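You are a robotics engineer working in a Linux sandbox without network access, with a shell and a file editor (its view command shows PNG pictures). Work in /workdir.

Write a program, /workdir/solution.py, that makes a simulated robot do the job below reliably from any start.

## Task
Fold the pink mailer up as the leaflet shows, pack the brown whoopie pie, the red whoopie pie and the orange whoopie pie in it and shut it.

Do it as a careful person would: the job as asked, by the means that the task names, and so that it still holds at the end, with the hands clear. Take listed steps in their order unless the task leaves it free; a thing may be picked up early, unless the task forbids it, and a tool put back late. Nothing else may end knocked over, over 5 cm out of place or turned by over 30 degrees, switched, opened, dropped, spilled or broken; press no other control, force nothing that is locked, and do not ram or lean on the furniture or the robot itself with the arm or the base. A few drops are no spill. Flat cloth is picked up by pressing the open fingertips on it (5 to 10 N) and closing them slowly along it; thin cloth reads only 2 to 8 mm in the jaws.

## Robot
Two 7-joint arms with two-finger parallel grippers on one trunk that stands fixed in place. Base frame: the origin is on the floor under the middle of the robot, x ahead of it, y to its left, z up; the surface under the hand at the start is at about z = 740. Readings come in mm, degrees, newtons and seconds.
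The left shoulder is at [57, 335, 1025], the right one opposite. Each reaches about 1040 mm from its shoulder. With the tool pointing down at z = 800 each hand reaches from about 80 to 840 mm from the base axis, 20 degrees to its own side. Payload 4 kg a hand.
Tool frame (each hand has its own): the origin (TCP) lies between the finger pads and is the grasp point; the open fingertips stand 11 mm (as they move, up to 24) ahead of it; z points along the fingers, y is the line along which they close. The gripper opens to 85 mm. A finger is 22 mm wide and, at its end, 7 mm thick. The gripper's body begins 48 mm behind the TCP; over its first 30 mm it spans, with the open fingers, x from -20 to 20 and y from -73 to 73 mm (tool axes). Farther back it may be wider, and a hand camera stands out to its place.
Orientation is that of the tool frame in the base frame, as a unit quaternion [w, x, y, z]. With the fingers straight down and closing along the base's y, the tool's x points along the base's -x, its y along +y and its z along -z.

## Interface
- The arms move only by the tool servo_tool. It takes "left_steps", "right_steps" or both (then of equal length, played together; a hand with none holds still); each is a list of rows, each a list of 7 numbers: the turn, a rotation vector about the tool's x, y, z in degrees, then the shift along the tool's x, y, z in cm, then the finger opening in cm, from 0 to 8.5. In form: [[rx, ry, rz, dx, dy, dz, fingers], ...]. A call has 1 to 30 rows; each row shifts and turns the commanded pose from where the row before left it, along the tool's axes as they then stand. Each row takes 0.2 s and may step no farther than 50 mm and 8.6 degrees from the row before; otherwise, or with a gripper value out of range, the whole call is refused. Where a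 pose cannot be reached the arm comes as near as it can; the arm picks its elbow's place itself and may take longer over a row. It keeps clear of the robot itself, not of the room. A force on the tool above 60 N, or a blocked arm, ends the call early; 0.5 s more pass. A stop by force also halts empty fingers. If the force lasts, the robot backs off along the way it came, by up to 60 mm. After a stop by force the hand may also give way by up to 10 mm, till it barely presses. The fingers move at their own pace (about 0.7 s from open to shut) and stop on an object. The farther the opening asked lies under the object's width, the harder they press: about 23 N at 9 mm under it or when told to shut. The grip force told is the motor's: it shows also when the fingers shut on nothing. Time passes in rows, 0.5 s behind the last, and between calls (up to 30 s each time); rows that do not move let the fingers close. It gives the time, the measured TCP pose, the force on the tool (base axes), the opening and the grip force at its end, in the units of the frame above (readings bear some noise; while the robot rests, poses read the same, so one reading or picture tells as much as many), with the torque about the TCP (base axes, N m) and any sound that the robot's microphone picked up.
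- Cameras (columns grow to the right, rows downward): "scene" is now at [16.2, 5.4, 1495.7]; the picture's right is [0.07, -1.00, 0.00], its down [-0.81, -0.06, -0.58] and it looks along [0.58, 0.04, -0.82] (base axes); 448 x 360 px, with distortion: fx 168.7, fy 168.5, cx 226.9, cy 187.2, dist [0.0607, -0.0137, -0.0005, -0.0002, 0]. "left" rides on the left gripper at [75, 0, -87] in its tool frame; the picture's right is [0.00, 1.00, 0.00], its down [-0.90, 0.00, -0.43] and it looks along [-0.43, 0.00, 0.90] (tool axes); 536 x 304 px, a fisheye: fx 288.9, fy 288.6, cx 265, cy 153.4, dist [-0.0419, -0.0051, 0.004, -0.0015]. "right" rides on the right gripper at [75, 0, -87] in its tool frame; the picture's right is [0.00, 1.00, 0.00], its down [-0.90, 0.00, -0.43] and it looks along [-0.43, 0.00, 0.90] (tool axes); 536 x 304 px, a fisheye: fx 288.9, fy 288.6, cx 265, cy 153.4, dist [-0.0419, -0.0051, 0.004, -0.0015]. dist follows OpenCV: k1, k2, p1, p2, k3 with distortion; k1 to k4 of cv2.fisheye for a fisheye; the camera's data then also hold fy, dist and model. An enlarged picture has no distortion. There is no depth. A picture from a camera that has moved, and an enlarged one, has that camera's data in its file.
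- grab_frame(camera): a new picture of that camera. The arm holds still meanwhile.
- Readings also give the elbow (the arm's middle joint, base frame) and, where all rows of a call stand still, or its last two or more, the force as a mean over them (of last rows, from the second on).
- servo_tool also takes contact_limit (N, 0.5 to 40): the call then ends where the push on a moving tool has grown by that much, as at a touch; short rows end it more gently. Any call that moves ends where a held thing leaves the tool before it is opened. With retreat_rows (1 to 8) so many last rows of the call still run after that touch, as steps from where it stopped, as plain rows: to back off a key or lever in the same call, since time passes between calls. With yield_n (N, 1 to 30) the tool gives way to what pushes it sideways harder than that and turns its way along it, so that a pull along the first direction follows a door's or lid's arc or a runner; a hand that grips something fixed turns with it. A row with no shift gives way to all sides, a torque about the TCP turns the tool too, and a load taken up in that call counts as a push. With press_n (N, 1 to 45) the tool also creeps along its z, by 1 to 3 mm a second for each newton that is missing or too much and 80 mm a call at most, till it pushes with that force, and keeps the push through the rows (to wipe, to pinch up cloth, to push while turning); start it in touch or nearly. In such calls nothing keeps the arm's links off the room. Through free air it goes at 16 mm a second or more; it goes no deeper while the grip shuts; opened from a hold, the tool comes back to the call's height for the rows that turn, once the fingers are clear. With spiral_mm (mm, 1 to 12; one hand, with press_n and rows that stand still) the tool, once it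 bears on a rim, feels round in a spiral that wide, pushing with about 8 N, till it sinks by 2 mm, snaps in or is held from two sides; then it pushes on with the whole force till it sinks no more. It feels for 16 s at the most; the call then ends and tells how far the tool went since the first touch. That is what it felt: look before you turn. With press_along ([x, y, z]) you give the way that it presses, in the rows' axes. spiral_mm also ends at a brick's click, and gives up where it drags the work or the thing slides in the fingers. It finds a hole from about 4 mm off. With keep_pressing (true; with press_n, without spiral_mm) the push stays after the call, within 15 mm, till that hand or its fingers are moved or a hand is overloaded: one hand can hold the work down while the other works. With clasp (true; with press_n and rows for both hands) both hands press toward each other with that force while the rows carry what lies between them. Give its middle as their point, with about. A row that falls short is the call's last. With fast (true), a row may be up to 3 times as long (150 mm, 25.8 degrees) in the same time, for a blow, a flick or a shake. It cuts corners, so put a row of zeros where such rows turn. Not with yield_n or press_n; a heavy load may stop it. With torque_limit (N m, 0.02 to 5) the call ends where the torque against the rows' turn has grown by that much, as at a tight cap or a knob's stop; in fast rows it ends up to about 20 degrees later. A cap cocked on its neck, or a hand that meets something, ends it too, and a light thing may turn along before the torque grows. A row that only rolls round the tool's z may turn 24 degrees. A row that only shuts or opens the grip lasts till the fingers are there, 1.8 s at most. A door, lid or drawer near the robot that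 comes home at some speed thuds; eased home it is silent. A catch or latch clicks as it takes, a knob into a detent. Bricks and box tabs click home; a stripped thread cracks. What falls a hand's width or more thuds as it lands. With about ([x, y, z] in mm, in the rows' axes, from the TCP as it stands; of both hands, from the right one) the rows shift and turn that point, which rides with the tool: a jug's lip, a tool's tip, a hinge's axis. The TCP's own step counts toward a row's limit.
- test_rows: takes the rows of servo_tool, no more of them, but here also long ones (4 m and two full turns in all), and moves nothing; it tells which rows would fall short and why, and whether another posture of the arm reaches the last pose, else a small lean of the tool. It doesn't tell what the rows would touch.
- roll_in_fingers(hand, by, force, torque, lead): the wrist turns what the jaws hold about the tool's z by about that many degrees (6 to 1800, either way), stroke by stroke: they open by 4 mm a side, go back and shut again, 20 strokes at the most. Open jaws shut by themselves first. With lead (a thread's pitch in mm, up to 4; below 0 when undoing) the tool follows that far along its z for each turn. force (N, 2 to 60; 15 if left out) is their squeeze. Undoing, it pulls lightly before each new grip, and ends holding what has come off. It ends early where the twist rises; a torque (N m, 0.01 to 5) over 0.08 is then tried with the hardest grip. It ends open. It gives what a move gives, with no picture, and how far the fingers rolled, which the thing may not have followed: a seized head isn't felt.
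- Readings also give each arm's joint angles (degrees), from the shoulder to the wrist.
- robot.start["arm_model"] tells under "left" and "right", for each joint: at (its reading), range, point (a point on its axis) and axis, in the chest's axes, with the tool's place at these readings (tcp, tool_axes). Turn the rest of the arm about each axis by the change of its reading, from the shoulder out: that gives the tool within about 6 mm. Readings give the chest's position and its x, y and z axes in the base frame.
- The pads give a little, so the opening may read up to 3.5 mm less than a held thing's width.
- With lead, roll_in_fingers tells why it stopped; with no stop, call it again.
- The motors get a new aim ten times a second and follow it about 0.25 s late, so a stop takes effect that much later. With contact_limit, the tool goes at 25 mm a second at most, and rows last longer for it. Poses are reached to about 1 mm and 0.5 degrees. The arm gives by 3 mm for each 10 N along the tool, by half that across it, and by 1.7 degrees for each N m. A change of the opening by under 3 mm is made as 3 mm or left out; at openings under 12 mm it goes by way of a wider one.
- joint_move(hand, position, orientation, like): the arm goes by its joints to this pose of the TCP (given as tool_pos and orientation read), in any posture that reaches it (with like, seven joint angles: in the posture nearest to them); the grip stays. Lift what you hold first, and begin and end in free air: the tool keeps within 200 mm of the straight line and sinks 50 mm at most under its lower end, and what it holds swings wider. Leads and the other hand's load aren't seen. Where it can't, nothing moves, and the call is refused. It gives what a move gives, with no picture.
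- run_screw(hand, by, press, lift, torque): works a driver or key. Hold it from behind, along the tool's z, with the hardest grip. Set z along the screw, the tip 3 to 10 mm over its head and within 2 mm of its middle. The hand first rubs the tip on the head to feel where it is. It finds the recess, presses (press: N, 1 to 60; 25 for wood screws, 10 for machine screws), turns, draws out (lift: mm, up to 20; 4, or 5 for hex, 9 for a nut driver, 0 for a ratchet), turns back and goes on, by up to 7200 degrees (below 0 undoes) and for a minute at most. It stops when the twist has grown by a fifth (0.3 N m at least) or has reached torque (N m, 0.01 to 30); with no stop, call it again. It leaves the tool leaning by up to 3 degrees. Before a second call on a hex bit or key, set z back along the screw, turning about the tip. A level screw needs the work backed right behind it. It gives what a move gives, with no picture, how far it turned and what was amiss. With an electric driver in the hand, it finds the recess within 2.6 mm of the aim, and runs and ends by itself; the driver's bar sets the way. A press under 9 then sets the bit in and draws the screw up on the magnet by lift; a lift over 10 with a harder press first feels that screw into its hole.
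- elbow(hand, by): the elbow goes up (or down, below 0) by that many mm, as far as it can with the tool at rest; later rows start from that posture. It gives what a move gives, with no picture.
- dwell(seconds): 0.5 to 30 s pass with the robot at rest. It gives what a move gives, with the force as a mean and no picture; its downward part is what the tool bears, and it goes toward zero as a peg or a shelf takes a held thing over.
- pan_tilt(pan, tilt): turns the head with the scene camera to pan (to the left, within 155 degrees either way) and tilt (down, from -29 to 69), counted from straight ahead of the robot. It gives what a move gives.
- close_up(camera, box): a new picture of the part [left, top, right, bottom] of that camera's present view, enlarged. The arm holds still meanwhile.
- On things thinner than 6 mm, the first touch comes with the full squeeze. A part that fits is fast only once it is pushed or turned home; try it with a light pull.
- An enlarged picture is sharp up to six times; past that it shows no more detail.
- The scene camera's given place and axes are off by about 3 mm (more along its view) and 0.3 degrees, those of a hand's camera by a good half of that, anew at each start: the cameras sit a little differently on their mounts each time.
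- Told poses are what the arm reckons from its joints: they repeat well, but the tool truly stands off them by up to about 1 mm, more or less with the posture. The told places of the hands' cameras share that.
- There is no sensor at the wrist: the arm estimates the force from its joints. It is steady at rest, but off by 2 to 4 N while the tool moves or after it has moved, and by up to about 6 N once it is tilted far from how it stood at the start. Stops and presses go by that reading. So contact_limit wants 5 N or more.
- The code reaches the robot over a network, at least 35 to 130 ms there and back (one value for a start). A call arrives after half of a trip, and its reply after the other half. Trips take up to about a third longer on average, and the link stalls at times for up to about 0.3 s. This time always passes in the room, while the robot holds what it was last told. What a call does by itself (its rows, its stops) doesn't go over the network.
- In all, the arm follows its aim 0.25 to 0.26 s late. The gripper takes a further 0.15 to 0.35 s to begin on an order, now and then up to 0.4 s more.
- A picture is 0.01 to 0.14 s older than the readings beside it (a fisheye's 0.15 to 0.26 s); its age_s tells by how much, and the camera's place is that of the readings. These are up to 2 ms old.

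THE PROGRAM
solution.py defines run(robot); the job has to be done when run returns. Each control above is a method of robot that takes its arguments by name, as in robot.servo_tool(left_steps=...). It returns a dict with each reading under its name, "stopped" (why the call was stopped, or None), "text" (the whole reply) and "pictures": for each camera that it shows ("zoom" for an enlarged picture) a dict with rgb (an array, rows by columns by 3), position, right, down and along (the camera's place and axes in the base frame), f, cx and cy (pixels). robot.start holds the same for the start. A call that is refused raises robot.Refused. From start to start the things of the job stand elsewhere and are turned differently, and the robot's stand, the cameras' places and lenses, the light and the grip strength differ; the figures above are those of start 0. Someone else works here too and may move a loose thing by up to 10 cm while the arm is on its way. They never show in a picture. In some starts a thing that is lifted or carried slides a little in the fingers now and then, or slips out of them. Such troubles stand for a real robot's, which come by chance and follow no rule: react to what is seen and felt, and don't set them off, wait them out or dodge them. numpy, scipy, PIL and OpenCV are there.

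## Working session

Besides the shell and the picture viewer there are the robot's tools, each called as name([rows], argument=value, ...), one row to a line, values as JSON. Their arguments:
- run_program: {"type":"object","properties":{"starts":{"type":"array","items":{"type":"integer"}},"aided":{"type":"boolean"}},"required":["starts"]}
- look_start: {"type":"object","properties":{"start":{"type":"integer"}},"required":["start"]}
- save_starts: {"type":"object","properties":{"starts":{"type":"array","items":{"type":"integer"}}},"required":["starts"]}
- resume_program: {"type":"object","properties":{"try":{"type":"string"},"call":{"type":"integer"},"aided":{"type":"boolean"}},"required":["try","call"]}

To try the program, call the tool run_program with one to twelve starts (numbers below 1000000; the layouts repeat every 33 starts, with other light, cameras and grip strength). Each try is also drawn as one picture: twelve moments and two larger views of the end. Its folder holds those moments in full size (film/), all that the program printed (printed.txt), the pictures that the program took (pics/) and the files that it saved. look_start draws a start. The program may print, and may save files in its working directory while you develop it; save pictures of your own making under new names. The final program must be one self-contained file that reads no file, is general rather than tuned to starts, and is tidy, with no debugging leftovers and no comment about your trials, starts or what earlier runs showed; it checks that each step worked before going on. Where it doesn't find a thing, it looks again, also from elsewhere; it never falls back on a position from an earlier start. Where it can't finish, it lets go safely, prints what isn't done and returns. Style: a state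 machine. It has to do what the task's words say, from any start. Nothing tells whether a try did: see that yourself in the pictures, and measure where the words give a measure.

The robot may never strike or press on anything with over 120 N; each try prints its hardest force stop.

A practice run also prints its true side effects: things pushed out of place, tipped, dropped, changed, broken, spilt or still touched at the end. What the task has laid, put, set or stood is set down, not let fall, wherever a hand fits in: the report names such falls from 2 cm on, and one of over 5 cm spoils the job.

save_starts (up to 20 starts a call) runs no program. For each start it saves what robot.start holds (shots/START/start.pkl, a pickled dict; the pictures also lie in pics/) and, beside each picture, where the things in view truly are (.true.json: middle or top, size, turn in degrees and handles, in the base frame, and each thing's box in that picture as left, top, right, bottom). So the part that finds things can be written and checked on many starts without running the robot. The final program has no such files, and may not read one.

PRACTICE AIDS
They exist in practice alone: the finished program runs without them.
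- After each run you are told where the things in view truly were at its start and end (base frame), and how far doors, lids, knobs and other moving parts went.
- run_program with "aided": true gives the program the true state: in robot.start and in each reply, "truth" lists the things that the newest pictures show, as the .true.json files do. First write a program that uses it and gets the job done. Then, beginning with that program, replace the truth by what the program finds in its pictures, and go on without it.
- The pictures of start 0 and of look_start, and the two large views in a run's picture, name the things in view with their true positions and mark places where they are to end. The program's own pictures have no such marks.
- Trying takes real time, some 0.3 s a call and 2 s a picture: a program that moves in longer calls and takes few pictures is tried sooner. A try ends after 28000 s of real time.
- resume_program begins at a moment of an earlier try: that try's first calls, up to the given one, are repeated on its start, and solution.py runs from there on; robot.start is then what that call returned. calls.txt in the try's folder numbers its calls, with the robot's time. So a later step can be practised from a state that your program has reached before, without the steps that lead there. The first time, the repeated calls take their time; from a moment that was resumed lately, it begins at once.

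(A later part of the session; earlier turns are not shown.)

```bash
cd /workdir && cat src/e_arms.py src/f_eyes.py
```

```text
# ---------------------------------------------------------------------------------------------------
# The arms
#
# A pose is [x, y, z of the fingertips' middle, lean toward x, lean toward y, heading, opening]. The
# lean is the way the hand's body stands off the vertical; the heading is where its camera sits.
# ---------------------------------------------------------------------------------------------------

LOWEST_HEADING = {LEFT: -215, RIGHT: -200}  # from here the wrist can turn once round
WRIST_LENGTH = 309.5
SHORTEST_ARM, LONGEST_ARM = 262.0, 724.0  # from the shoulder to the wrist
SHOULDER_ROOM = 155.0  # how far a wrist keeps from the other arm's shoulder
MOST_ROWS = 30
ELBOW_UP = [-70, 5, -58, 108, 4, 70, 100]


def tip_offset(opening):
    """How far the fingertips stand ahead of the TCP."""
    return np.sqrt(57.5 ** 2 - (opening / 2 - 5.7) ** 2) - 33.2


def swing(lean):
    return rotation((-lean[1], lean[0], 0))


def tool_frame(pose):
    axes = swing(pose[3:5]) @ turn_z(pose[5]) @ np.diag([1.0, -1.0, -1.0])
    return pose[:3] - axes[:, 2] * tip_offset(pose[6]), axes


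def wrist(pose):
    position, axes = tool_frame(pose)
    return position - WRIST_LENGTH * axes[:, 2]


def usable_heading(hand, heading):
    return (heading - LOWEST_HEADING[hand]) % 360 + LOWEST_HEADING[hand]


def pose_of(hand, tip, back, camera_side, opening):
    """The pose whose body lies along back from the fingertips, with the tool's x toward camera_side."""
    lean = unit(back[:2]) * np.degrees(np.arctan2(np.hypot(*back[:2]), back[2]))
    side = swing(lean).T @ camera_side
    return vec(*tip, *lean, usable_heading(hand, np.degrees(np.arctan2(side[1], side[0]))), opening)


def raised(pose, height, opening=None):
    return vec(*pose[:2], pose[2] + height, *pose[3:6], pose[6] if opening is None else opening)


class Arms:
    """Moves the hands along ways of poses and keeps the latest readings."""

    def __init__(self, robot):
        self.robot = robot
        self.reading = robot.start
        self.heard = ""
        chest, axes = vec(*robot.start["chest position"]), np.array(robot.start["chest axes"])
        self.shoulder = {hand: chest + robot.start["arm_model"][hand]["point"][1] @ axes for hand in HANDS}
        self.aim = {}
        for hand in HANDS:
            self.adopt(hand)

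    def take(self, reply):
        self.reading = reply
        self.heard += " ".join(line for line in reply["text"].splitlines() if line.startswith("heard"))
        return reply

    def axes(self, hand):
        w, x, y, z = self.reading[hand + "_orientation"]
        return Rotation.from_quat([x, y, z, w]).as_matrix()

    def opening(self, hand):
        return self.reading[hand + "_width"]

    def tip(self, hand):
        return self.reading[hand + "_tool_pos"] + self.axes(hand)[:, 2] * tip_offset(self.opening(hand))

    def force(self, hand):
        return vec(*self.reading[hand + "_contact_force"])

    def adopt(self, hand):
        """Take the measured pose as the one from which the next rows count."""
        last = self.aim.get(hand)
        opening = min(self.opening(hand), 85) if last is None else last[6]
        axes = self.axes(hand)
        tip = self.reading[hand + "_tool_pos"] + axes[:, 2] * tip_offset(opening)
        pose = pose_of(hand, tip, -axes[:, 2], axes[:, 0], opening)
        if last is not None:
            pose[5] = last[5] + wrap(pose[5] - last[5])
        self.aim[hand] = pose

    def stretch(self, hand, pose):
        return np.linalg.norm(wrist(pose) - self.shoulder[hand])

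    def within_reach(self, hand, pose):
        """The pose, swung about the fingertips as far as the arm's length and the other shoulder ask for."""
        for _ in range(35):
            stretch, axes = self.stretch(hand, pose), tool_frame(pose)[1]
            if np.linalg.norm((wrist(pose) - self.shoulder[OTHER[hand]])[:2]) < SHOULDER_ROOM:
                pivot = SIDE[hand] * unit(np.cross(EY, -axes[:, 2]))
            elif not SHORTEST_ARM <= stretch <= LONGEST_ARM:
                pivot = unit(np.cross(self.shoulder[hand] - pose[:3], axes[:, 2])) * np.sign(stretch - LONGEST_ARM)
            else:
                break
            axes = rotation(pivot) @ axes
            swung = pose_of(hand, pose[:3], -axes[:, 2], axes[:, 0], pose[6])
            swung[5] = pose[5] + wrap(swung[5] - pose[5])
            pose = swung
        return pose

    def subdivide(self, ways, step, turn):
        """The poses of all rows; the hands reach the points of their ways together."""
        poses = {hand: [self.aim[hand]] for hand in ways}
        for k in range(max(len(way) for way in ways.values())):
            legs = {hand: (poses[hand][-1], way[min(k, len(way) - 1)]) for hand, way in ways.items()}
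            needs = [1]
            for start, end in legs.values():
                change = end - start
                needs += [np.linalg.norm(change[:3]) / step, (np.hypot(*change[3:5]) + abs(change[5])) / turn,
                          np.linalg.norm(tool_frame(end)[0] - tool_frame(start)[0]) / 45]
            count = int(np.ceil(max(needs) - 1e-6))
            for hand, (start, end) in legs.items():
                poses[hand] += list(np.linspace(start, end, count + 1)[1:])
        return {hand: way[1:] for hand, way in poses.items()}

    def rows(self, hand, poses):
        rows = []
        position, axes = tool_frame(self.aim[hand])
        for pose in poses:
            next_position, next_axes = tool_frame(pose)
            turn = Rotation.from_matrix(axes.T @ next_axes).as_rotvec(degrees=True)
            rows.append([float(v) for v in (*turn, *(axes.T @ (next_position - position) / 10), pose[6] / 10)])
            position, axes = next_position, next_axes
        return rows

    def move(self, ways, step=45, turn=8, carrying=False, **options):
        """Follow the ways, at most step mm and turn degrees a row. Tells whether the move ended early."""
        poses = self.subdivide({hand: [self.within_reach(hand, pose) for pose in way] for hand, way in ways.items()},
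                               step, turn)
        while any(poses.values()):
            steps = {hand + "_steps": self.rows(hand, way[:MOST_ROWS]) for hand, way in poses.items()}
            reply = self.take(self.robot.servo_tool(**steps, **options))
            for hand, way in poses.items():
                self.aim[hand] = way[:MOST_ROWS][-1]
            short = "out of reach" in reply["text"]
            if short or reply["stopped"] or "press_n" in options:
                for hand in poses:
                    self.adopt(hand)
            if short:
                raise Trouble("a pose is out of reach")
            done = MOST_ROWS
            if reply["stopped"]:
                let_slip = "left the tool" in reply["text"]
                if carrying if let_slip else "contact_limit" in options:
                    return True
                if not let_slip:
                    raise Trouble("a hand met something: " + reply["stopped"])
                done = int(reply["text"].partition("stopped in row ")[2].split()[0].strip(":"))
            poses = {hand: way[done:] for hand, way in poses.items()}
            if reply["stopped"] and any(poses.values()):
                poses = self.subdivide(poses, step, turn)
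        return False

    def travel(self, ways, **options):
        """A move that ends in free air, where the measured pose is the commanded one."""
        ended_early = self.move(ways, **options)
        for hand in ways:
            self.adopt(hand)
        return ended_early

    def touch(self, hand, pose):
        """Go slowly toward the pose till the hand meets something. Returns the fingertips' place, or None."""
        return self.tip(hand) if self.move({hand: [pose]}, step=4, contact_limit=6) else None

    def press_down(self, hand, force):
        """Bear down, and keep doing so till the hand is moved again."""
        down = [float(v) for v in self.axes(hand).T @ -EZ]
        self.move({hand: [self.aim[hand]] * 6}, press_n=force, keep_pressing=True, press_along=down)

    def lift_elbow(self, hand):
        self.take(self.robot.elbow(hand=hand, by=300))
        self.adopt(hand)

    def wait(self, seconds):
        self.take(self.robot.dwell(seconds=seconds))

    def change_posture(self, hand, pose):
        """Go to the pose by the joints, ending with the elbow up."""
        position, axes = tool_frame(pose)
        x, y, z, w = Rotation.from_matrix(axes).as_quat()
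        self.take(self.robot.joint_move(hand=hand, position=[float(v) for v in position],
                                        orientation=[float(v) for v in (w, x, y, z)], like=ELBOW_UP))
        self.aim[hand][5] = pose[5]
        self.adopt(hand)


class Eyes:
    """Takes pictures with the three cameras."""

    def __init__(self, robot):
        self.robot = robot
        self.cameras = {name: Camera(name) for name in ("scene", *HANDS)}
        for hand in HANDS:
            self.cameras[hand].grey = table_colour(robot.start["pictures"][hand]["rgb"])
        self.overview = None

    def turn_head(self, pan, tilt):
        self.robot.pan_tilt(pan=pan, tilt=tilt)
        self.overview = View(self.robot.grab_frame(camera="scene")["pictures"]["scene"], Camera("scene"))

    def from_hand(self, hand):
        return View(self.robot.grab_frame(camera=hand)["pictures"][hand], self.cameras[hand])

    def from_head(self, points):
        """The head camera's picture, enlarged till the points just fit in."""
        pixels = np.clip(self.overview.project(np.asarray(points, float)), 0, self.overview.size - 1)
        box = [int(v) for v in (*pixels.min(0), *pixels.max(0) + 1)]
        return View(self.robot.close_up(camera="scene", box=box)["pictures"]["zoom"], self.cameras["scene"])

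    def on_mailer(self, mailer, border=25):
        points = mailer.place(PATTERN.panel, PATTERN.point)
        return self.from_head(np.vstack([points + (dx, dy, 0) for dx in (-border, border) for dy in (-border, border)]))
```

```bash
cd /workdir && cat src/g_work.py
```

```text
# ---------------------------------------------------------------------------------------------------
# The motions on the mailer
#
# A crease springs back by about two fifths, so each one is folded well past its angle and held there.
# ---------------------------------------------------------------------------------------------------

WALL_Y = 51.5
RIM = 59.5
LID_LENGTH = 99.3
LID_HINGE = vec(0, 51, 59.7)
NOTCH = vec(147.5, 53, 0)  # the corner between an ear and a side wall
CAGES = [{LEFT: vec(x, y, 0), RIGHT: vec(-x, -y, 0)} for x in (-1, 1) for y in (-1, 1)]
REAR_NOTCHES = {LEFT: vec(-1, 1, 0), RIGHT: vec(1, 1, 0)}


def parking_pose(hand):
    return vec(350, -SIDE[hand] * 420, TABLE_HEIGHT + 260, 0, 0, SIDE[hand] * 90, 0)


def slope(elevation):
    """Along a panel that points to the front and up by this angle, and its normal into the box."""
    return vec(0, -cos(elevation), sin(elevation)), vec(0, -sin(elevation), -cos(elevation))


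class Work:
    """The hands' ways in the mailer's frame. A spin of 0 has the hand's camera toward the mailer's
    front, 90 toward the other hand and 180 toward the lid."""

    def __init__(self, robot):
        self.arms = Arms(robot)
        self.mailer = None
        self.table = None
        self.picked_at = None

    def pose(self, hand, point, lean=(0, 0), spin=0, opening=0):
        heading = usable_heading(hand, self.mailer.yaw - 90 - SIDE[hand] * spin)
        return vec(*self.mailer.world(point), *self.mailer.axes[:2, :2] @ lean, heading, opening)

    def aimed(self, hand, point, back, camera_side, opening=0):
        axes = self.mailer.axes
        return pose_of(hand, self.mailer.world(point), axes @ back, axes @ camera_side, opening)

    def finger_depth(self, hand, normal, lean, spin):
        """How far the shut fingers stand out from the middle of their tips along a direction."""
        axes = tool_frame(self.pose(hand, (0, 0, 0), lean, spin))[1]
        x, y, z = axes.T @ self.mailer.axes @ normal
        return max(11 * abs(x) + 6.5 * abs(y), 7.5 * abs(x) + 13 * abs(y) - 5 * z)

    def pushing(self, hand, point, normal, lean, spin):
        """The pose in which the shut fingers push along normal on the card whose middle plane holds point."""
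        depth = HALF_CARD + self.finger_depth(hand, normal, lean, spin)
        return self.pose(hand, point - depth * normal, lean, spin)

    def tip(self, hand):
        return self.mailer.local(self.arms.tip(hand))

    def lifted(self, hand, height, opening=None):
        return raised(self.arms.aim[hand], height, opening)

    def at_least(self, hand, height):
        """The hand's pose, lifted to this height above the table if it is lower."""
        return self.lifted(hand, max(0, TABLE_HEIGHT + height - self.arms.aim[hand][2]))

    def hold(self, hand, point, lean, spin, force, hover):
        """Hold the mailer on the table by pressing on a point of it."""
        def above(height):
            return self.pose(hand, vec(*point) + height * EZ, lean, spin)

        self.arms.travel({hand: [above(hover)]})
        self.arms.move({hand: [above(13)]})
        if self.arms.touch(hand, above(-8)) is None:
            raise Trouble("the mailer is not under the holding hand")
        self.arms.press_down(hand, force)

    def is_at(self, hand, point):
        return np.linalg.norm(self.tip(hand) - point) < 15

    def park(self, *hands):
        """Take hands up and out of the head camera's sight."""
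        self.rise(*hands)
        self.arms.travel({hand: [parking_pose(hand)] for hand in hands})

    def back_off(self, hand):
        """Let go, and draw the hand back along its fingers."""
        self.arms.adopt(hand)
        opened = self.lifted(hand, 0, min(85, self.arms.opening(hand) + 10))
        drawn = opened - vec(*70 * self.arms.axes(hand)[:, 2], 0, 0, 0, 0)
        self.arms.travel({hand: [opened] * 4 + [drawn]}, step=12)

    def rise(self, *hands, height=150):
        self.arms.travel({hand: [self.at_least(hand, height)] for hand in hands})

    def hover_over(self, hand, point, sense):
        """Hold the hand's camera over a point of the base frame, from the one side or the other."""
        away = point - self.arms.shoulder[hand]
        heading = np.degrees(np.arctan2(away[1], away[0])) + 90 * sense
        self.arms.travel({hand: [vec(*point + (60 * cos(heading), 60 * sin(heading), 170), 0, 0, heading, 0)]})

    # Sliding the flat blank. A grip tells in which notch each hand's finger stands: opposite notches cage
    # the blank, and the two rear ones draw it squarely toward the robot.

    def cage(self, places, grip, gap, height=None):
        """The fingers' ways for the blank's places; without a height they feel along the table."""
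        middle, ways = places[len(places) // 2], {}
        for hand, signs in grip.items():
            away = middle.world(signs * NOTCH) - self.arms.shoulder[hand]
            bearing = np.degrees(np.arctan2(away[1], away[0]))
            quarters = round(wrap(bearing - middle.yaw) / 90)
            heading = bearing + wrap(middle.yaw + 90 * quarters - bearing)
            point = signs * (NOTCH + ((6.5, 11, 0) if quarters % 2 else (11, 6.5, 0)) + gap)
            tips = np.array([place.world(point) for place in places])
            margin = self.table.margin(tips)
            level = np.where(np.diff(margin, append=margin[-1]) > 0.2, np.interp(margin, (-4, 4), (0.8, -1)), -1)
            level -= np.interp(margin, (-38, -22), (12, 0))  # card droops beyond the table's edge
            tips[:, 2] += level if height is None else height
            poses = [self.arms.within_reach(hand, vec(*tip, 0, 0, heading + place.yaw - middle.yaw, 0))
                     for tip, place in zip(tips, places)]
            ways[hand] = [raised(pose, np.abs(tool_frame(pose)[1][2, :2]) @ (11, 6.5)) for pose in poses]
        return ways

    def choose_grip(self, route):
        """The cage that serves best, and the part of the route for which it serves."""
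        def part(grip):
            crossed = [unit(place.axes @ (grip[LEFT] * NOTCH))[1] < cos(75) for place in route] + [True]
            return route[:crossed.index(True)]

        def worth(grip):
            places = part(grip)
            if len(places) < 2:
                return -np.inf
            poses = np.array(list(self.cage(places, grip, 0, 0).values()))
            room = self.table.room(route[0].world([1.15 * signs * NOTCH for signs in grip.values()])).min()
            overhang = (self.table.margin(poses[..., :3]) < 0).sum()
            return len(places) - 0.3 * overhang - 0.4 * np.abs(poses[..., 3:5]).max() - 4 * max(0, 22 - room)

        best = max(CAGES, key=worth)
        return best, part(best)

    def over_notches(self, places, grip):
        self.rise(*HANDS, height=110)
        self.arms.travel({hand: way[:1] for hand, way in self.cage(places, grip, 12, 110).items()})

    def slide_blank(self, places, grip):
        def at(index, gap, height=None):
            return {hand: [way[index]] for hand, way in self.cage(places, grip, gap, height).items()}

        self.arms.move(at(0, 12, 22))
        if self.arms.move(at(0, 12, 5), step=4, contact_limit=7):
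            raise Trouble("something lies in a notch of the blank")
        self.arms.move(at(0, 12, 1), step=4)
        self.arms.move(at(0, 5), step=3)
        self.arms.move(self.cage(places, grip, 0.7), step=10, turn=4)
        self.arms.move(at(-1, 7, 2), step=4)
        self.arms.travel(at(-1, 12, 110))

    # Front and back wall; sense is -1 for the front and 1 for the back.

    def on_wall(self, hand, sense, x, angle, lean, spin):
        normal = vec(0, -sense * sin(angle), cos(angle))
        point = vec(x, sense * (WALL_Y + 47 * cos(angle)), HALF_CARD + 47 * sin(angle))
        return self.pushing(hand, point, normal, lean, spin)

    def crease_wall(self, hand, sense, x, lean, spin, last_lean, goal):
        """Push the upright wall over to the goal, making up for the arm's give, and let it come back."""
        self.arms.move({hand: [self.on_wall(hand, sense, x, a, lean, spin) for a in np.linspace(100, goal, 6)]},
                       step=10)
        depth = HALF_CARD + self.finger_depth(hand, vec(0, -sense * sin(goal), cos(goal)), lean, spin)
        asked = goal
        for _ in range(6):
            _, y, z = self.tip(hand) * (1, sense, 1) - (0, WALL_Y, HALF_CARD)
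            reached = np.degrees(np.arctan2(z, y) + np.arcsin(depth / np.hypot(y, z)))
            if reached > goal - 1 or np.linalg.norm(self.arms.force(hand)) > 36:
                break
            asked += min(6, 1.4 * (goal - reached))
            self.arms.move({hand: [self.on_wall(hand, sense, x, asked, lean, spin)]}, step=3)
        self.arms.wait(8)
        way = zip(np.linspace(goal, 65, 6), np.linspace(lean, last_lean, 6))
        self.arms.move({hand: [self.on_wall(hand, sense, x, a, leaning, spin) for a, leaning in way]}, step=15)

    FRONT_LEAN = (-20, -52)
    SIDEWAYS = (78, 0)

    def get_under_lid(self, rock):
        """Rock the blank over the table's edge, so that the right fingers can slip under its far end."""
        def left(height):
            return self.pose(LEFT, (-30, -95, height), self.FRONT_LEAN, 90)

        def right(*point):
            return self.pose(RIGHT, point, self.SIDEWAYS, 180)

        self.arms.travel({LEFT: [left(70)], RIGHT: [right(150, 230, 110)]})
        self.arms.move({LEFT: [left(14)], RIGHT: [right(115, 222, 48)]})
        if rock:
            self.arms.move({LEFT: [left(-12)]}, step=3)
        self.arms.move({RIGHT: [right(64, 222, 48)]}, step=15)
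        self.arms.move({LEFT: [left(15)]}, step=4)
        self.hold(LEFT, (0, -18, 3), self.FRONT_LEAN, 90, force=30, hover=37)

    def fold_back_wall(self, goal):
        def behind(angle, radius, x, lean):
            point = (x, WALL_Y + radius * cos(angle) + 12 * sin(angle), 1.5 + radius * sin(angle) - 12 * cos(angle))
            return self.pose(RIGHT, point, lean, 180)

        way = ((25, 177, 64, self.SIDEWAYS), (40, 177, 64, self.SIDEWAYS), (55, 177, 64, (70, 5)),
               (70, 170, 60, (60, 10)), (85, 165, 55, (50, 20)), (92, 120, 35, (30, 25)))
        self.arms.move({RIGHT: [behind(*at) for at in way] + [self.on_wall(RIGHT, 1, 0, 90, (0, 28), 180)]}, step=15)
        self.crease_wall(RIGHT, 1, 0, (0, 20), 180, (15, 35), goal)
        self.arms.travel({LEFT: [self.lifted(LEFT, 40)], RIGHT: [self.pose(RIGHT, (0, 105, 45), (15, 35), 180)]})
        self.arms.travel({LEFT: [self.pose(LEFT, (-60, -130, 90), (-18, -34))],
                          RIGHT: [self.pose(RIGHT, (200, 110, 120), (30, 10), 180)]})

    def hold_floor_from_right(self, x):
        self.arms.travel({RIGHT: [self.pose(RIGHT, (200, 15, 120), (45, -5))]})
        self.hold(RIGHT, (x, 22, 3), (45, -5), 0, force=30, hover=67)

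    def fold_front_wall(self, x, goal):
        """Lift the wall from below, where it overhangs the table."""
        low, high = vec(-18, -34), vec(-18, -18)
        self.arms.travel({LEFT: [self.pose(LEFT, (-60, -130, 90), low)]})
        self.arms.move({LEFT: [self.pose(LEFT, (x, y, z), low) for y, z in ((-140, 30), (-122, -20), (-109, -20))]})
        way = [self.on_wall(LEFT, -1, x, a, low + (high - low) * max(0, a / 45 - 1), 0) for a in range(0, 91, 10)]
        self.arms.move({LEFT: way}, step=6)
        self.crease_wall(LEFT, -1, x, high, 0, high, goal)
        self.arms.travel({LEFT: [self.pose(LEFT, (x, -110, 45), high)], RIGHT: [self.lifted(RIGHT, 90)]})
        self.arms.travel({LEFT: [self.pose(LEFT, (-60, -130, 100), high)],
                          RIGHT: [self.pose(RIGHT, (220, 0, 130), (30, 0))]})

    def push_back(self, distance):
        """Push the mailer away from the robot with open fingers on its front wall."""
        def at(y, z):
            return self.pose(LEFT, (0, y, z), (0, 0), 0, 85)

        self.arms.travel({LEFT: [at(-95, 80)]})
        self.arms.move({LEFT: [at(-82, 17)]})
        self.arms.move({LEFT: [at(distance - 66, 17)]}, step=8)
        away = self.pose(LEFT, (-130, distance - 100, 130))
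        self.arms.travel({LEFT: [at(distance - 92, 17), at(distance - 100, 80), away]})

    def push_left(self, distance):
        """Push the box to the left with open fingers on its right wall."""
        def at(x, z):
            return self.pose(RIGHT, (x, 2, z), (12, -16), 90, 56)

        self.arms.travel({RIGHT: [at(140, 90)]})
        self.arms.move({RIGHT: [at(130, 22)]})
        self.arms.move({RIGHT: [at(116 - distance, 22)]}, step=8)
        self.arms.travel({RIGHT: [at(140 - distance, 22), self.pose(RIGHT, (220 - distance, 0, 130), (30, 0), 90)]})

    # Ears and side walls: the hand of that side works while the other one holds the floor down.

    def beside(self, hand):
        return self.pose(hand, (SIDE[hand] * 210, 0, 125), (SIDE[hand] * 45, 0), 90)

    def stand_by(self):
        """Both hands to the sides of the box."""
        self.rise(*HANDS, height=115)
        self.arms.travel({hand: [self.beside(hand)] for hand in HANDS})

    def brace(self, hand):
        side = SIDE[hand]
        point = (side * 28, 7, 3)
        if not self.is_at(hand, point):
            self.stand_by()
            self.hold(hand, point, (side * 11, -11), -40, force=25, hover=110)

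    def fold_ear(self, hand, sense, goal):
        side = SIDE[hand]
        lean = (side * 50, -8 if sense > 0 else 0)

        def free(x, y, z):
            return self.pose(hand, (side * x, sense * y, z), lean, 90)

        def on_ear(angle):
            radius = np.interp(angle, (100, 140), (32, 39))
            point = vec(side * (100 + radius * cos(angle)), sense * (WALL_Y - radius * sin(angle)), 17)
            return self.pushing(hand, point, vec(-side * sin(angle), -sense * cos(angle), 0), lean, 90)

        self.arms.travel({hand: [free(205, 100, 70), free(180, 125, 35), free(135, 122, 17)]})
        angles = (*range(-15, 121, 15), goal - 20, goal - 10, goal)
        self.arms.move({hand: [free(128, 95, 17)] + [on_ear(a) for a in angles]}, step=8)
        self.arms.wait(6)
        self.arms.move({hand: [on_ear(a) for a in (120, 95, 70)] + [free(150, 20, 25), free(190, 20, 70)]}, step=15)

    SIDE_LENGTH = 121.4  # from the floor's crease to the free edge of the inner wall

    def on_side(self, hand, angle, radius, lean=0, lower=0.0):
        side = SIDE[hand]
        point = (side * (103.3 + radius * cos(angle) + 1.5 * sin(angle) + 11 * cos(lean)),
                 np.interp(angle, (20, 50), (28, 0)), radius * sin(angle) - 11 * sin(lean) - lower)
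        return self.pose(hand, point, (side * lean, 0), 90)

    def pick_up_side(self, hand, preload):
        """Raise the flat side by rubbing a finger up its free edge, then slide the finger under it."""
        length = self.SIDE_LENGTH
        self.arms.travel({hand: [self.on_side(hand, 12, length + 14)]})
        table = self.arms.touch(hand, self.on_side(hand, 0, length + 14, lower=3))
        lower = 0.1 if table is None else float(np.clip(self.mailer.z - table[2], -1.5, 1.5)) + 0.1
        self.arms.travel({hand: [self.on_side(hand, 5, length + 12)]}, step=6)

        def at(angle, radius, lean=0):
            return self.on_side(hand, angle, radius, lean, lower)

        for first in (True, False):
            self.arms.move({hand: [at(3, length + 8)]})
            self.arms.move({hand: [at(0, length + 5)]}, step=3)
            self.arms.move({hand: [at(0, length - preload)]}, step=2)
            if first:  # a short stroke leaves the edge a little off the table
                self.arms.move({hand: [at(7, length - preload), at(7, length + 12)]}, step=3)
        self.arms.move({hand: [at(4, 116), at(9, 116, 20), at(15, 114, 38), at(22, 106, 45)]}, step=3, turn=4)

    def stand_up_side(self, hand):
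        """Stand the outer wall up and bend the inner wall in over the box, then let both spring back."""
        side = SIDE[hand]

        def over(angle):
            point = vec(side * (103.3 - 38 * sin(angle)), 0, RIM + 38 * cos(angle) + 4 * sin(angle))
            normal = vec(-side * cos(angle), 0, -sin(angle))
            return self.pushing(hand, point, normal, (side * np.interp(angle, (0, 60), (45, 25)), 0), 90)

        way = ((30, 102), (42, 98), (52, 88), (62, 68), (72, 52), (80, 48), (90, 48))
        if self.arms.move({hand: [self.on_side(hand, *at, 45) for at in way]}, step=6, contact_limit=25):
            raise Trouble("the side has caught on the hand")
        self.arms.wait(5)
        self.arms.move({hand: [over(a) for a in (0, 15, 30, 45, 55, 65, 75, 85)]}, step=6)
        self.arms.wait(6)
        away = self.pose(hand, (side * 215, 0, 80), (side * 45, 0), 90)
        self.arms.move({hand: [over(a) for a in (70, 50, 30, 10)] + [away]}, step=15)

    def jaws_on_side(self, hand, x, z, lean, opening):
        """The outer finger's pad is at (x, z), the other finger nearer the box's middle."""
        side = SIDE[hand]
        point = (side * (x - opening / 2 * cos(lean)), 3, z + opening / 2 * sin(lean))
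        return self.pose(hand, point, (side * lean, -12 * (1 - lean / 50)), 0, opening)

    def roll_side(self, hand):
        """Take the side between open jaws and roll the inner wall down into the box."""
        def jaws(*way):
            return {hand: [self.jaws_on_side(hand, *at) for at in way]}

        self.arms.travel(jaws((225, 55, 50, 0), (225, 50, 50, 48)))
        self.arms.move(jaws((200, 36, 50, 48), (160, 38, 50, 48)), step=10)
        self.arms.move(jaws((130, 46, 50, 48), (104.8, 47, 50, 48)), step=5)
        self.arms.move(jaws((104.8, 46, 22, 45), (104.8, 46, 0, 42)), turn=4)
        self.arms.move(jaws((104.8, 33, 0, 39), (104.8, 22, 0, 33)), step=3)

    def over_side(self, hand, x, z, opening):
        return self.pose(hand, (SIDE[hand] * x, 3, z), (0, -12), 0, opening)

    def pinch_side(self, hand):
        """Close the jaws that stand astride the double wall, till the inner wall is upright."""
        def narrowing(*openings):
            return [self.jaws_on_side(hand, 104.8, 20, 0, opening) for opening in openings]

        self.arms.move({hand: narrowing(29, 25, 21, 17, 17)})
        self.arms.move({hand: narrowing(13, 13, 10, 10) + [self.over_side(hand, 100, 20, 0)] * 4})
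        self.arms.wait(2)
        self.arms.move({hand: [self.lifted(hand, 0, 22)] * 2})
        self.arms.travel({hand: [self.over_side(hand, 100, 85, 22)]})

    def press_side(self, hand, height):
        """Press on the top of the double wall, so that its tab goes into the slot."""
        self.arms.travel({hand: [self.over_side(hand, 98, 85, 0)] * 2})
        self.arms.move({hand: [self.over_side(hand, 98, 70, 0)]})
        self.arms.move({hand: [self.over_side(hand, 98, height, 0)]}, step=3)
        self.arms.travel({hand: [self.over_side(hand, 98, 100, 0)]})

    # The pies are soft, so the left hand holds them lightly.

    PIE_LEAN = (0, -12)
    PIE_GRIP = 47.5
    GRIP_HEIGHT = 7  # of the fingertips above the pie's foot

    def at_pie(self, sticker, height, opening):
        """The pose with the fingertips this high above a pie's foot."""
        pose = vec(*sticker[:2], sticker[2] - STICKER_HEIGHT + height, -12, 0, -180, opening)
        while self.arms.stretch(LEFT, pose) > LONGEST_ARM and pose[3] > -32:
            pose[3] -= 1
        return pose

    def in_box(self, x, y, z, opening):
        return self.pose(LEFT, (x, y, z), self.PIE_LEAN, 0, opening)

    def round_lid(self, start, end):
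        """Corners of a way between the pies' side of the table and the box that keeps off the open lid."""
        def corner(pose):
            x, y, z = self.mailer.local(pose[:3])
            return vec(*self.mailer.world((min(x, -245) if y > 0 else -190, y, z)), *pose[3:])

        return [corner(start), corner(end)]

    def holds_pie(self):
        return self.arms.reading["left_grip_force"] > 0.6 and abs(self.arms.opening(LEFT) - self.PIE_GRIP) < 3

    def pick_up_pie(self, sticker):
        self.arms.move({LEFT: [self.at_pie(sticker, self.GRIP_HEIGHT, self.PIE_GRIP)] * 6})
        self.picked_at = self.arms.aim[LEFT]
        self.arms.move({LEFT: [self.lifted(LEFT, 12)]}, step=6)

    def carry_pie(self, x, y):
        """Take the pie over the wall and stand it on the box's floor."""
        start, end = self.at_least(LEFT, 64), self.in_box(x, y - 15, 82, self.PIE_GRIP)
        way = [start, *self.round_lid(start, self.in_box(0, -5, 82, self.PIE_GRIP)), end]
        legs = ((way + [self.in_box(x, y, 52, self.PIE_GRIP)], 25),
                ([self.in_box(x, y, 2 * HALF_CARD + self.GRIP_HEIGHT + 2, self.PIE_GRIP)], 7))
        for way, step in legs:
            if not self.holds_pie() or self.arms.move({LEFT: way}, step=step, carrying=True):
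                raise Trouble("the pie is not in the fingers")

    def put_pie_back(self):
        start, end = self.at_least(LEFT, 82), raised(self.picked_at, 60)
        self.arms.move({LEFT: [start, *self.round_lid(start, end), end]}, step=25)
        self.arms.move({LEFT: [raised(self.picked_at, 2)]}, step=7)

    def release_pie(self):
        self.arms.move({LEFT: [self.lifted(LEFT, 0, 56)] * 4})
        x, y, _ = self.tip(LEFT)
        self.arms.move({LEFT: [self.in_box(x, y - 6, 50, 56)]}, step=12)
        self.arms.travel({LEFT: [self.in_box(x, y - 18, 95, 56), self.in_box(0, -5, 95, 0)]})

    def shove_pie(self, place, goal):
        """Push a pie on the box's floor from its place to the goal with the shut fingers."""
        way = unit(vec(*goal, 0) - vec(*place, 0))
        reach = PIE_RADIUS + self.finger_depth(LEFT, way, self.PIE_LEAN, 0)

        def behind(point, gap, z):
            return self.in_box(*(point - (reach + gap) * way[:2]), z, 0)

        self.arms.move({LEFT: [behind(place, 5, 95), behind(place, 5, 45)]}, step=25)
        self.arms.move({LEFT: [behind(place, 5, 14), behind(goal, 0, 14), behind(goal, 5, 14)]}, step=7)
        self.arms.travel({LEFT: [behind(goal, 5, 60), self.in_box(0, -5, 95, 0)]})

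    # The lid; its elevation is 0 when it is shut.

    def hold_rim(self, hand):
        side = SIDE[hand]
        point = (side * 56, -WALL_Y, RIM + 4)
        if not self.is_at(hand, point):
            self.stand_by()
            self.hold(hand, point, (side * 52, -3), 90, force=20, hover=40)

    def fold_wing(self, hand, elevation, pinch):
        """Sweep the wing round with one finger, then pinch it toward the lid."""
        side = SIDE[hand]
        along, inward = slope(elevation)
        back, camera_side = side * EX * sin(60) + along * cos(60), along * sin(60) - side * EX * cos(60)

        def at(x, depth, opening):
            point = LID_HINGE + side * x * EX + 50 * along + (depth - 0.5 - opening / 2) * inward - 11 * camera_side
            return self.aimed(hand, point, back, camera_side, opening)

        def on_wing(angle):
            radius = np.interp(angle, (0, 60), (34, 42))
            return at(92 + radius * cos(angle) + 1.5 * sin(angle), radius * sin(angle) - 1.5 * cos(angle) - 6.5,
                      np.interp(angle, (50, 90), (0, 44)))

        self.arms.travel({hand: [raised(at(190, -35, 0), 30)]})
        self.arms.move({hand: [at(128, -30, 0)]}, step=20)
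        self.arms.move({hand: [on_wing(a) for a in (0, 15, 30, 45)]}, step=6)
        self.arms.move({hand: [on_wing(a) for a in range(55, 91, 7)] + [at(76, 35, 40), at(56, 28, 32)]}, step=4)
        self.arms.move({hand: [at(56, w - 1.5, w) for w in (27, 22, pinch, pinch, pinch, pinch)]})
        self.arms.wait(7)
        self.arms.move({hand: [at(56, 30, 36), at(80, 35, 44), at(135, 35, 44)]}, step=8)
        self.arms.travel({hand: [raised(at(190, 20, 0), 30)]})

    def bend_flap(self, elevation, fold, goal):
        """Pinch the tuck flap and turn it about its crease."""
        def at(lid, flap, opening, reach=12):
            along = slope(lid - flap)[0]
            point = LID_HINGE + 30 * EX + LID_LENGTH * slope(lid)[0] + reach * along
            return self.aimed(RIGHT, point, along, -EX, opening)

        start = max(fold, 23)
        self.arms.travel({RIGHT: [raised(self.arms.aim[RIGHT], 90), at(elevation, start, 70, 80)]})
        self.arms.move({RIGHT: [at(elevation, start, 70)]}, step=15)
        self.arms.move({RIGHT: [at(elevation, start, 0)] * 5})
        if self.arms.opening(RIGHT) < 1.2:
            raise Trouble("the flap is not in the fingers")
        self.arms.move({RIGHT: [at(*state, 0) for state in np.linspace((elevation, start), (143, goal), 9)]}, turn=5)
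        self.arms.wait(7)
        self.arms.move({RIGHT: [at(*state, 0) for state in np.linspace((143, goal), (111, 70), 5)]}, turn=5)
        self.arms.move({RIGHT: [at(111, 70, 40)] * 3})
        self.arms.travel({RIGHT: [at(111, 70, 40, 80)]}, step=15)

    def lower_lid(self, elevation):
        """Crease the lid's hinge by pushing the lid nearly shut, with the left fingers as a stop in front."""
        def on_lid(angle, gap=0):
            along, inward = slope(angle)
            point = LID_HINGE + np.interp(angle, (9, 45, 110), (64, 72, 84)) * along - gap * inward
            return self.pushing(RIGHT, point, inward, (0, 0), 180)

        def stop(y, z):
            return self.pose(LEFT, (0, y, z), (-8, -42), 0, 85)

        self.arms.travel({RIGHT: [self.pose(RIGHT, (40, 110, 225), (0, 0), 180), raised(on_lid(elevation, 25), 50)],
                          LEFT: [self.lifted(LEFT, 30), stop(-115, 70)]})
        self.arms.move({RIGHT: [on_lid(elevation, 20)], LEFT: [stop(-78, 33)]})
        self.arms.move({LEFT: [stop(-61.5, 33)]}, step=4)
        self.arms.move({RIGHT: [on_lid(a) for a in np.linspace(elevation, 38, 6)]}, step=8)
        self.arms.travel({LEFT: [stop(-115, 35)]}, step=15)
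        self.arms.move({RIGHT: [on_lid(a) for a in (22, 7)]}, step=6)
        self.arms.wait(7)
        self.arms.move({RIGHT: [on_lid(a) for a in (20, 35, 50, 58)]}, step=10)
        self.arms.travel({RIGHT: [self.lifted(RIGHT, 30), self.pose(RIGHT, (0, 110, 160), (0, 12), 180, 85)],
                          LEFT: [self.pose(LEFT, (0, -130, 90), (0, -10)), self.pose(LEFT, (-150, -130, 130))]})

    def tuck_flap(self, elevation, fold, extra):
        """Draw the flap back and down behind the front wall, with the right fingers as a stop behind."""
        def on_flap(lid, flap, gap=0):
            along, inward = slope(lid - flap)
            lean = np.interp(lid - flap, (-80, 0), (35, 12))
            point = LID_HINGE + LID_LENGTH * slope(lid)[0] + 26 * along - (HALF_CARD + gap) * inward
            return self.pose(LEFT, point - 11 * vec(0, cos(lean), sin(lean)), (0, -lean))

        def stop(y, z):
            return self.pose(RIGHT, (0, y, z), (0, 12), 180, 85)

        self.arms.travel({LEFT: [self.pose(LEFT, (0, -130, 175), (0, -20)), on_flap(elevation + 16, fold)],
                          RIGHT: [stop(100, 150)]})
        self.arms.move({RIGHT: [stop(76, 50)]})
        self.arms.move({RIGHT: [stop(63.5, 50)]}, step=4)
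        way = ((elevation + 5, fold), (39, fold), (38, 80), (37, 98), (36, 106 + extra), (34, 116 + extra),
               (27, 116 + extra), (21, 112 + extra))
        self.arms.move({LEFT: [on_flap(*state) for state in way]}, step=4)
        self.arms.move({LEFT: [on_flap(21, 104, 3), on_flap(21, 104, 25)]}, step=4)
        self.arms.travel({LEFT: [self.pose(LEFT, (0, -120, 120), (0, -10)), self.pose(LEFT, (-150, -130, 130))],
                          RIGHT: [stop(85, 50), stop(100, 130)]})

    def press_lid(self, elevation):
        def on_lid(angle, gap=0):
            along, inward = slope(angle)
            return self.pushing(RIGHT, LID_HINGE + 80 * along - gap * inward, inward, (8, 0), 180)

        self.arms.travel({RIGHT: [self.lifted(RIGHT, 20, 0), on_lid(elevation + 8, 25)]})
        self.arms.move({RIGHT: [on_lid(a) for a in np.linspace(elevation + 5, -3.5, 4)]}, step=4)
        self.arms.wait(8)
        self.arms.travel({RIGHT: [self.lifted(RIGHT, 20)]}, step=4)
        self.arms.travel({RIGHT: [self.lifted(RIGHT, 60), self.pose(RIGHT, (220, 0, 150), (20, 0), 90)]})
```

```bash
cd /workdir && cat src/h_job.py src/i_states.py
```

```text
# ---------------------------------------------------------------------------------------------------
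# The job
# ---------------------------------------------------------------------------------------------------

WORK_AREA = [(x, y, TABLE_HEIGHT) for x in (270, 1000) for y in (-560, 420)]
PLACE_DOUBTS = {"x": 8, "y": 8, "yaw": 3}
PIE_PLACES = {"brown": (-60, 19), "red": (60, 19), "orange": (0, -7)}


class Job(Work):
    """What is done in each state, guided by the cameras."""

    def __init__(self, robot):
        super().__init__(robot)
        self.eyes = Eyes(robot)
        self.stickers = {}
        self.attempt = 0

    # Looking at the mailer

    @staticmethod
    def match(views, guess, doubts):
        """The fitted mailer, and the share of its edges that the views bear out."""
        mailer, _ = fit(views, guess, doubts)
        found, shown = agreement(views, mailer)
        return mailer, found / max(shown, 40)

    def look(self, *creases):
        """Measure the mailer's place and folds anew, above all the named ones. Tells how far it has moved."""
        before = self.mailer
        doubts = {name: 10 if name in creases else 2 for name, angle in before.folds.items()
                  if name in creases or abs(angle) > 5} | PLACE_DOUBTS
        views = [self.eyes.on_mailer(before), *map(self.eyes.from_hand, HANDS)]
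        mailer, share = self.match(views, before, doubts)
        if share < 0.4:
            views[0] = self.eyes.on_mailer(before, 150)
            other = self.match(views, search(views[0], before, 144, 66), doubts)
            mailer, share = max((mailer, share), other, key=lambda found: found[1])
        if creases and (other := likeliest_fold(views, mailer, creases[0])) is not mailer:
            mailer, share = self.match(views, other, doubts)
        if share < 0.25:
            raise Trouble("the mailer is not to be seen")
        self.mailer = mailer
        return float(np.linalg.norm(mailer.world([NOTCH, -NOTCH]) - before.world([NOTCH, -NOTCH]), axis=1).max())

    def look_under_hand(self, *creases):
        """Measure the mailer once a hand holds it."""
        if self.look(*creases) > 20:
            raise Trouble("the mailer is not where the holding hand went")

    def verify(self, folds, least):
        """Look whether the creases rest about as given, the first of them at the least angle or more."""
        self.mailer.folds.update(folds)
        self.look(*folds)
        crease = next(iter(folds))
        if self.mailer.folds[crease] < least:
            raise Trouble(f"the crease of the {crease} panel rests at {self.mailer.folds[crease]:.0f} degrees")

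    def calibrate(self, hands):
        """Learn how the cameras sit on their mounts from views of the flat blank from opposite sides."""
        views = [self.eyes.on_mailer(self.mailer)]
        for hand in hands:
            for sense in (SIDE[hand], -SIDE[hand]):
                self.hover_over(hand, self.mailer.world(BALANCE) - SIDE[hand] * 90 * EY, sense)
                views.append(self.eyes.from_hand(hand))
            self.park(hand)
        cameras = [self.eyes.cameras[name] for name in ("scene", *hands)]
        self.mailer, _ = fit(views, self.mailer, PLACE_DOUBTS, (12, 8, 5, 3, 2, 2), cameras=cameras)

    def inset(self):
        """How far the middle of the floor lies from the table's front edge."""
        normal, offset = self.table.front
        return self.mailer.origin @ normal - offset

    def elevation(self):
        return 180 - self.mailer.folds["back"] - self.mailer.folds["lid"]

    # The flat blank

    def survey(self):
        for hand in HANDS:
            self.arms.change_posture(hand, parking_pose(hand))
        self.eyes.turn_head((-3, -22, 16)[self.attempt % 3], 54)
        view = self.eyes.from_head(WORK_AREA)
        rough = search(view, Mailer(560, -150, 0, TABLE_HEIGHT), 240, 180)
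        self.mailer, share = self.match([view], rough, PLACE_DOUBTS)
        if share < 0.25:
            raise Trouble("the mailer is not to be seen")
        self.calibrate([RIGHT])
        self.table = Table(self.eyes.from_head(WORK_AREA), self.mailer)

    def lay_at_edge(self):
        goal = self.table.folding_place(self.mailer)
        for _ in range(10):
            x, y, _ = goal.local(self.mailer.origin)
            askew = abs(wrap(self.mailer.yaw - goal.yaw))
            if abs(x) < 12 and abs(y) < 5 and askew < 2.5:
                return
            if abs(x) < 12 + y and y > 3 * askew - 4 and askew < 10:
                steps = np.linspace(self.mailer.origin, goal.origin, int(np.hypot(x, y) / 6) + 2)
                turns = np.linspace(wrap(self.mailer.yaw - goal.yaw), 0, len(steps))
                grip, places = REAR_NOTCHES, [goal.moved(*at[:2], goal.yaw + t) for at, t in zip(steps, turns)]
            else:
                grip, places = self.choose_grip(self.table.route(self.mailer, goal.shifted(0, 35)))
            self.over_notches(places, grip)
            if self.look() < 5:
                self.slide_blank(places, grip)
                self.mailer = places[-1]
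                self.look()
        raise Trouble("the blank does not come to the table's edge")

    def measure_blank(self):
        self.park(*HANDS)
        self.look()
        self.calibrate(HANDS)

    # The walls

    def check_overhang(self):
        square = self.table.square_place(self.mailer, WALL_Y, self.mailer.y)
        if abs(self.inset() - WALL_Y) > 14 or abs(wrap(self.mailer.yaw - square.yaw)) > 6:
            raise Trouble("the front wall does not overhang the table's edge",
                          back_to="lay the blank at the table's edge" if self.mailer.folds["back"] < 30 else None)

    def raise_back_wall(self):
        self.look()
        self.check_overhang()
        flat = self.mailer.folds["back"] < 10
        self.get_under_lid(rock=flat)
        if flat:
            self.verify({"back": 15, "lid": 10}, least=8)
        self.look_under_hand()
        self.fold_back_wall(156 + 2 * self.attempt)

    def raise_front_wall(self):
        self.check_overhang()
        x = 45 if self.mailer.y > -235 else -25  # far to the right, the left wrist would meet the right shoulder
        self.hold_floor_from_right(x + 35)
        self.look_under_hand()
        self.fold_front_wall(x, 156 + 2 * self.attempt)

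    def move_to_bench(self):
        for _ in range(3):
            distance = self.table.bench_inset() - self.inset()
            if distance < 12:
                return
            self.push_back(distance)
            self.mailer = self.mailer.shifted(0, distance)
            self.look()
        raise Trouble("the mailer does not slide back from the table's edge")

    def turn_ear_in(self, hand, sense):
        self.brace(OTHER[hand])
        self.look_under_hand()
        self.fold_ear(hand, sense, 155 + 3 * self.attempt)

    def raise_side(self, hand):
        self.brace(OTHER[hand])
        self.look_under_hand()
        self.pick_up_side(hand, 5 + self.attempt)
        self.verify(side_folds(hand, 16), least=8)
        self.stand_up_side(hand)

    def roll_side_in(self, hand):
        self.brace(OTHER[hand])
        self.look_under_hand()
        self.arms.heard = ""
        self.roll_side(hand)
        self.pinch_side(hand)

    def lock_side(self, hand):
        self.brace(OTHER[hand])
        if self.attempt and "click" not in self.arms.heard:
            self.look_under_hand()
            self.roll_side(hand)
            self.pinch_side(hand)
        self.press_side(hand, 55.5 - self.attempt)
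        if "click" not in self.arms.heard:
            raise Trouble(f"the {hand} tab has not clicked into its slot")
        self.mailer.folds.update({hand + " front ear": 90, hand + " back ear": 90})

    def bring_near(self):
        """Push the box toward the left hand, which is to pack it, as far as there is room."""
        self.rise(*HANDS)
        self.park(LEFT)
        self.look()
        room = [distance for distance in range(20, int(BENCH_Y - self.mailer.y), 5)
                if not self.table.crowding(self.mailer, (-215 - distance, -100), (-70, 200))]
        if room:
            self.push_left(max(room))
            self.mailer = self.mailer.shifted(-max(room), 0)
        self.park(RIGHT)
        self.look()

    # The pies

    def spot_pie(self, colour):
        """The place of a pie's sticker as the head camera has it."""
        for x, y, span in ((690, 190, 280), (640, -60, 400)):
            if colour not in self.stickers:
                self.park(LEFT)
                centre = vec(x, y, self.mailer.z + BOARD_HEIGHT + STICKER_HEIGHT)
                view = self.eyes.from_head([centre + (dx, dy, 0) for dx in (-span, span) for dy in (-span, span)])
                self.stickers.update(find_pies(view, centre, span, 1.5))
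            if colour in self.stickers:
                return self.stickers.pop(colour)
        raise Trouble(f"the {colour} pie is not to be seen")

    def home_in_on_pie(self, colour, sticker):
        """Bring the open left fingers down round the pie. Returns the place of its sticker."""
        for _ in range(4):
            self.arms.travel({LEFT: [self.at_least(LEFT, 60), self.at_pie(sticker, 120, 70)]})
            sticker = find_pies(self.eyes.from_hand(LEFT), sticker, 140).get(colour)
            if sticker is None:
                raise Trouble(f"the {colour} pie is not to be seen")
            for height, slack in ((50, 10), (self.GRIP_HEIGHT, 4)):
                self.arms.travel({LEFT: [self.at_pie(sticker, height, 70)]}, step=12)
                measured = measure_sticker(self.eyes.from_hand(LEFT), sticker, slack)
                if measured is None:
                    break
                sticker = measured
            else:
                return sticker
        raise Trouble(f"the {colour} pie does not keep its place")

    def packed_pies(self):
        """Where pies lie in the box, as the left hand sees them from above it."""
        view = self.eyes.from_hand(LEFT)
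        stickers = find_stickers(view, self.mailer.world((0, 0, 2 * HALF_CARD + STICKER_HEIGHT)), 100)
        places = [self.mailer.local(sticker)[:2] for sticker, _ in stickers]
        return [place for place in places if (np.abs(place) < (80, 36)).all()]

    def count_packed(self):
        self.arms.travel({LEFT: self.round_lid(self.arms.aim[LEFT], self.in_box(0, -5, 95, 0))
                          + [self.in_box(0, -5, 95, 0)]})
        return len(self.packed_pies())

    def pack_pie(self, colour):
        number = list(PIE_PLACES).index(colour) + 1
        goal = vec(*PIE_PLACES[colour])
        place = np.clip(goal, -28, 28)  # the fingers have no room to open nearer to a side wall
        if not self.attempt or self.count_packed() < number:
            sticker = self.spot_pie(colour)
            if self.tip(LEFT)[0] > -150:
                self.arms.travel({LEFT: self.round_lid(self.arms.aim[LEFT], self.at_pie(sticker, 120, 70))})
            self.pick_up_pie(self.home_in_on_pie(colour, sticker))
            self.carry_pie(*place)
            self.release_pie()
        pies = self.packed_pies()
        if len(pies) < number:
            raise Trouble(f"the {colour} pie is not to be seen in the box")
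        if goal[0]:
            self.shove_pie(min(pies, key=lambda pie: np.linalg.norm(pie - place)), goal)
        self.look()

    # The lid

    def turn_wing_in(self, hand):
        self.hold_rim(OTHER[hand])
        self.look_under_hand("lid")
        self.fold_wing(hand, self.elevation(), 18 - self.attempt)

    def crease_flap(self):
        self.hold_rim(LEFT)
        self.look_under_hand("lid")
        self.bend_flap(self.elevation(), self.mailer.folds["flap"], 118)

    def crease_lid(self):
        self.hold_rim(LEFT)
        self.lower_lid(self.elevation())

    def tuck_in(self):
        self.tuck_flap(self.elevation(), self.mailer.folds["flap"], 4 * self.attempt)

    def press_shut(self):
        self.press_lid(self.elevation())

    def withdraw(self):
        """Let go of everything and take both hands out of the way, whatever they were doing."""
        self.stickers.clear()
        steps = [(self.put_pie_back,)] if self.holds_pie() else []
        steps += [(self.back_off, hand) for hand in HANDS] + [(self.park, hand) for hand in HANDS]
        steps += [(self.arms.change_posture, hand, parking_pose(hand)) for hand in HANDS]
        for action, *arguments in steps:
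            with suppress(Trouble, self.arms.robot.Refused):
                action(*arguments)


# ---------------------------------------------------------------------------------------------------
# The state machine
#
# A state has worked once the creases of its outcome rest about as given, the first of them at the least
# angle or more; states without an outcome check their work themselves. Then the next state follows.
# After a failure the hands withdraw, and the state is entered again, or the earlier one that is named.
# ---------------------------------------------------------------------------------------------------

State = namedtuple("State", "action arguments outcome least back_to", defaults=((), {}, 0, None))
ATTEMPTS = 4


def side_states(hand):
    return {
        f"raise the {hand} side": State(Job.raise_side, (hand,), side_folds(hand, 51), 35),
        f"roll the {hand} side in": State(Job.roll_side_in, (hand,), side_folds(hand, 90), 78),
        f"lock the {hand} side": State(Job.lock_side, (hand,)),
    }


STATES = {
    "find the mailer": State(Job.survey),
    "lay the blank at the table's edge": State(Job.lay_at_edge),
    "measure the blank": State(Job.measure_blank),
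    "raise the back wall": State(Job.raise_back_wall, (),
                                 {"back": 92, "lid": -20, "left back ear": -40, "right back ear": -40}, 86),
    "raise the front wall": State(Job.raise_front_wall, (),
                                  {"front": 93, "left front ear": -37, "right front ear": -37}, 86),
    "push the mailer back from the edge": State(Job.move_to_bench),
    **{f"turn the {hand} {end} ear in": State(Job.turn_ear_in, (hand, sense), {f"{hand} {end} ear": 86}, 70)
       for hand in (RIGHT, LEFT) for end, sense in (("front", -1), ("back", 1))},
    **side_states(LEFT),
    **side_states(RIGHT),
    "bring the box near the pies": State(Job.bring_near),
    **{f"pack the {colour} pie": State(Job.pack_pie, (colour,)) for colour in PIE_PLACES},
    **{f"turn the {hand} wing in": State(Job.turn_wing_in, (hand,), {hand + " wing": 93}, 78) for hand in HANDS},
    "crease the flap": State(Job.crease_flap, (), {"flap": 66, "lid": -20}, 50),
    "lower the lid": State(Job.crease_lid, (), {"lid": 47, "flap": 66}, 35),
    "tuck the flap in": State(Job.tuck_in, (), {"lid": 69, "flap": 102}, 60),
    "press the lid shut": State(Job.press_shut, (), {"lid": 91, "flap": 89}, 84, back_to="tuck the flap in"),
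}


def enter(job, state, disturbed):
    """Carry a state out and check it. After a disturbance, first see what is left to do."""
    if disturbed and job.table:
        job.look(*state.outcome)
        if state.outcome and job.mailer.folds[next(iter(state.outcome))] >= state.least:
            return
    state.action(job, *state.arguments)
    if state.outcome:
        job.verify(state.outcome, state.least)


def run(robot):
    job, names, failures = Job(robot), list(STATES), Counter()
    index, disturbed = 0, False
    while index < len(names):
        name = names[index]
        job.attempt = failures[name]
        try:
            enter(job, STATES[name], disturbed)
            index, disturbed = index + 1, False
        except (Trouble, robot.Refused) as trouble:
            print(f"Could not {name}: {trouble}")
            failures[name] += 1
            job.withdraw()
            if failures[name] == ATTEMPTS:
                print("Not done: " + "; ".join(names[index:]))
                return
            index, disturbed = names.index(getattr(trouble, "back_to", None) or STATES[name].back_to or name), True
    job.park(*HANDS)
    print("The mailer is folded up, packed and shut.")
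```

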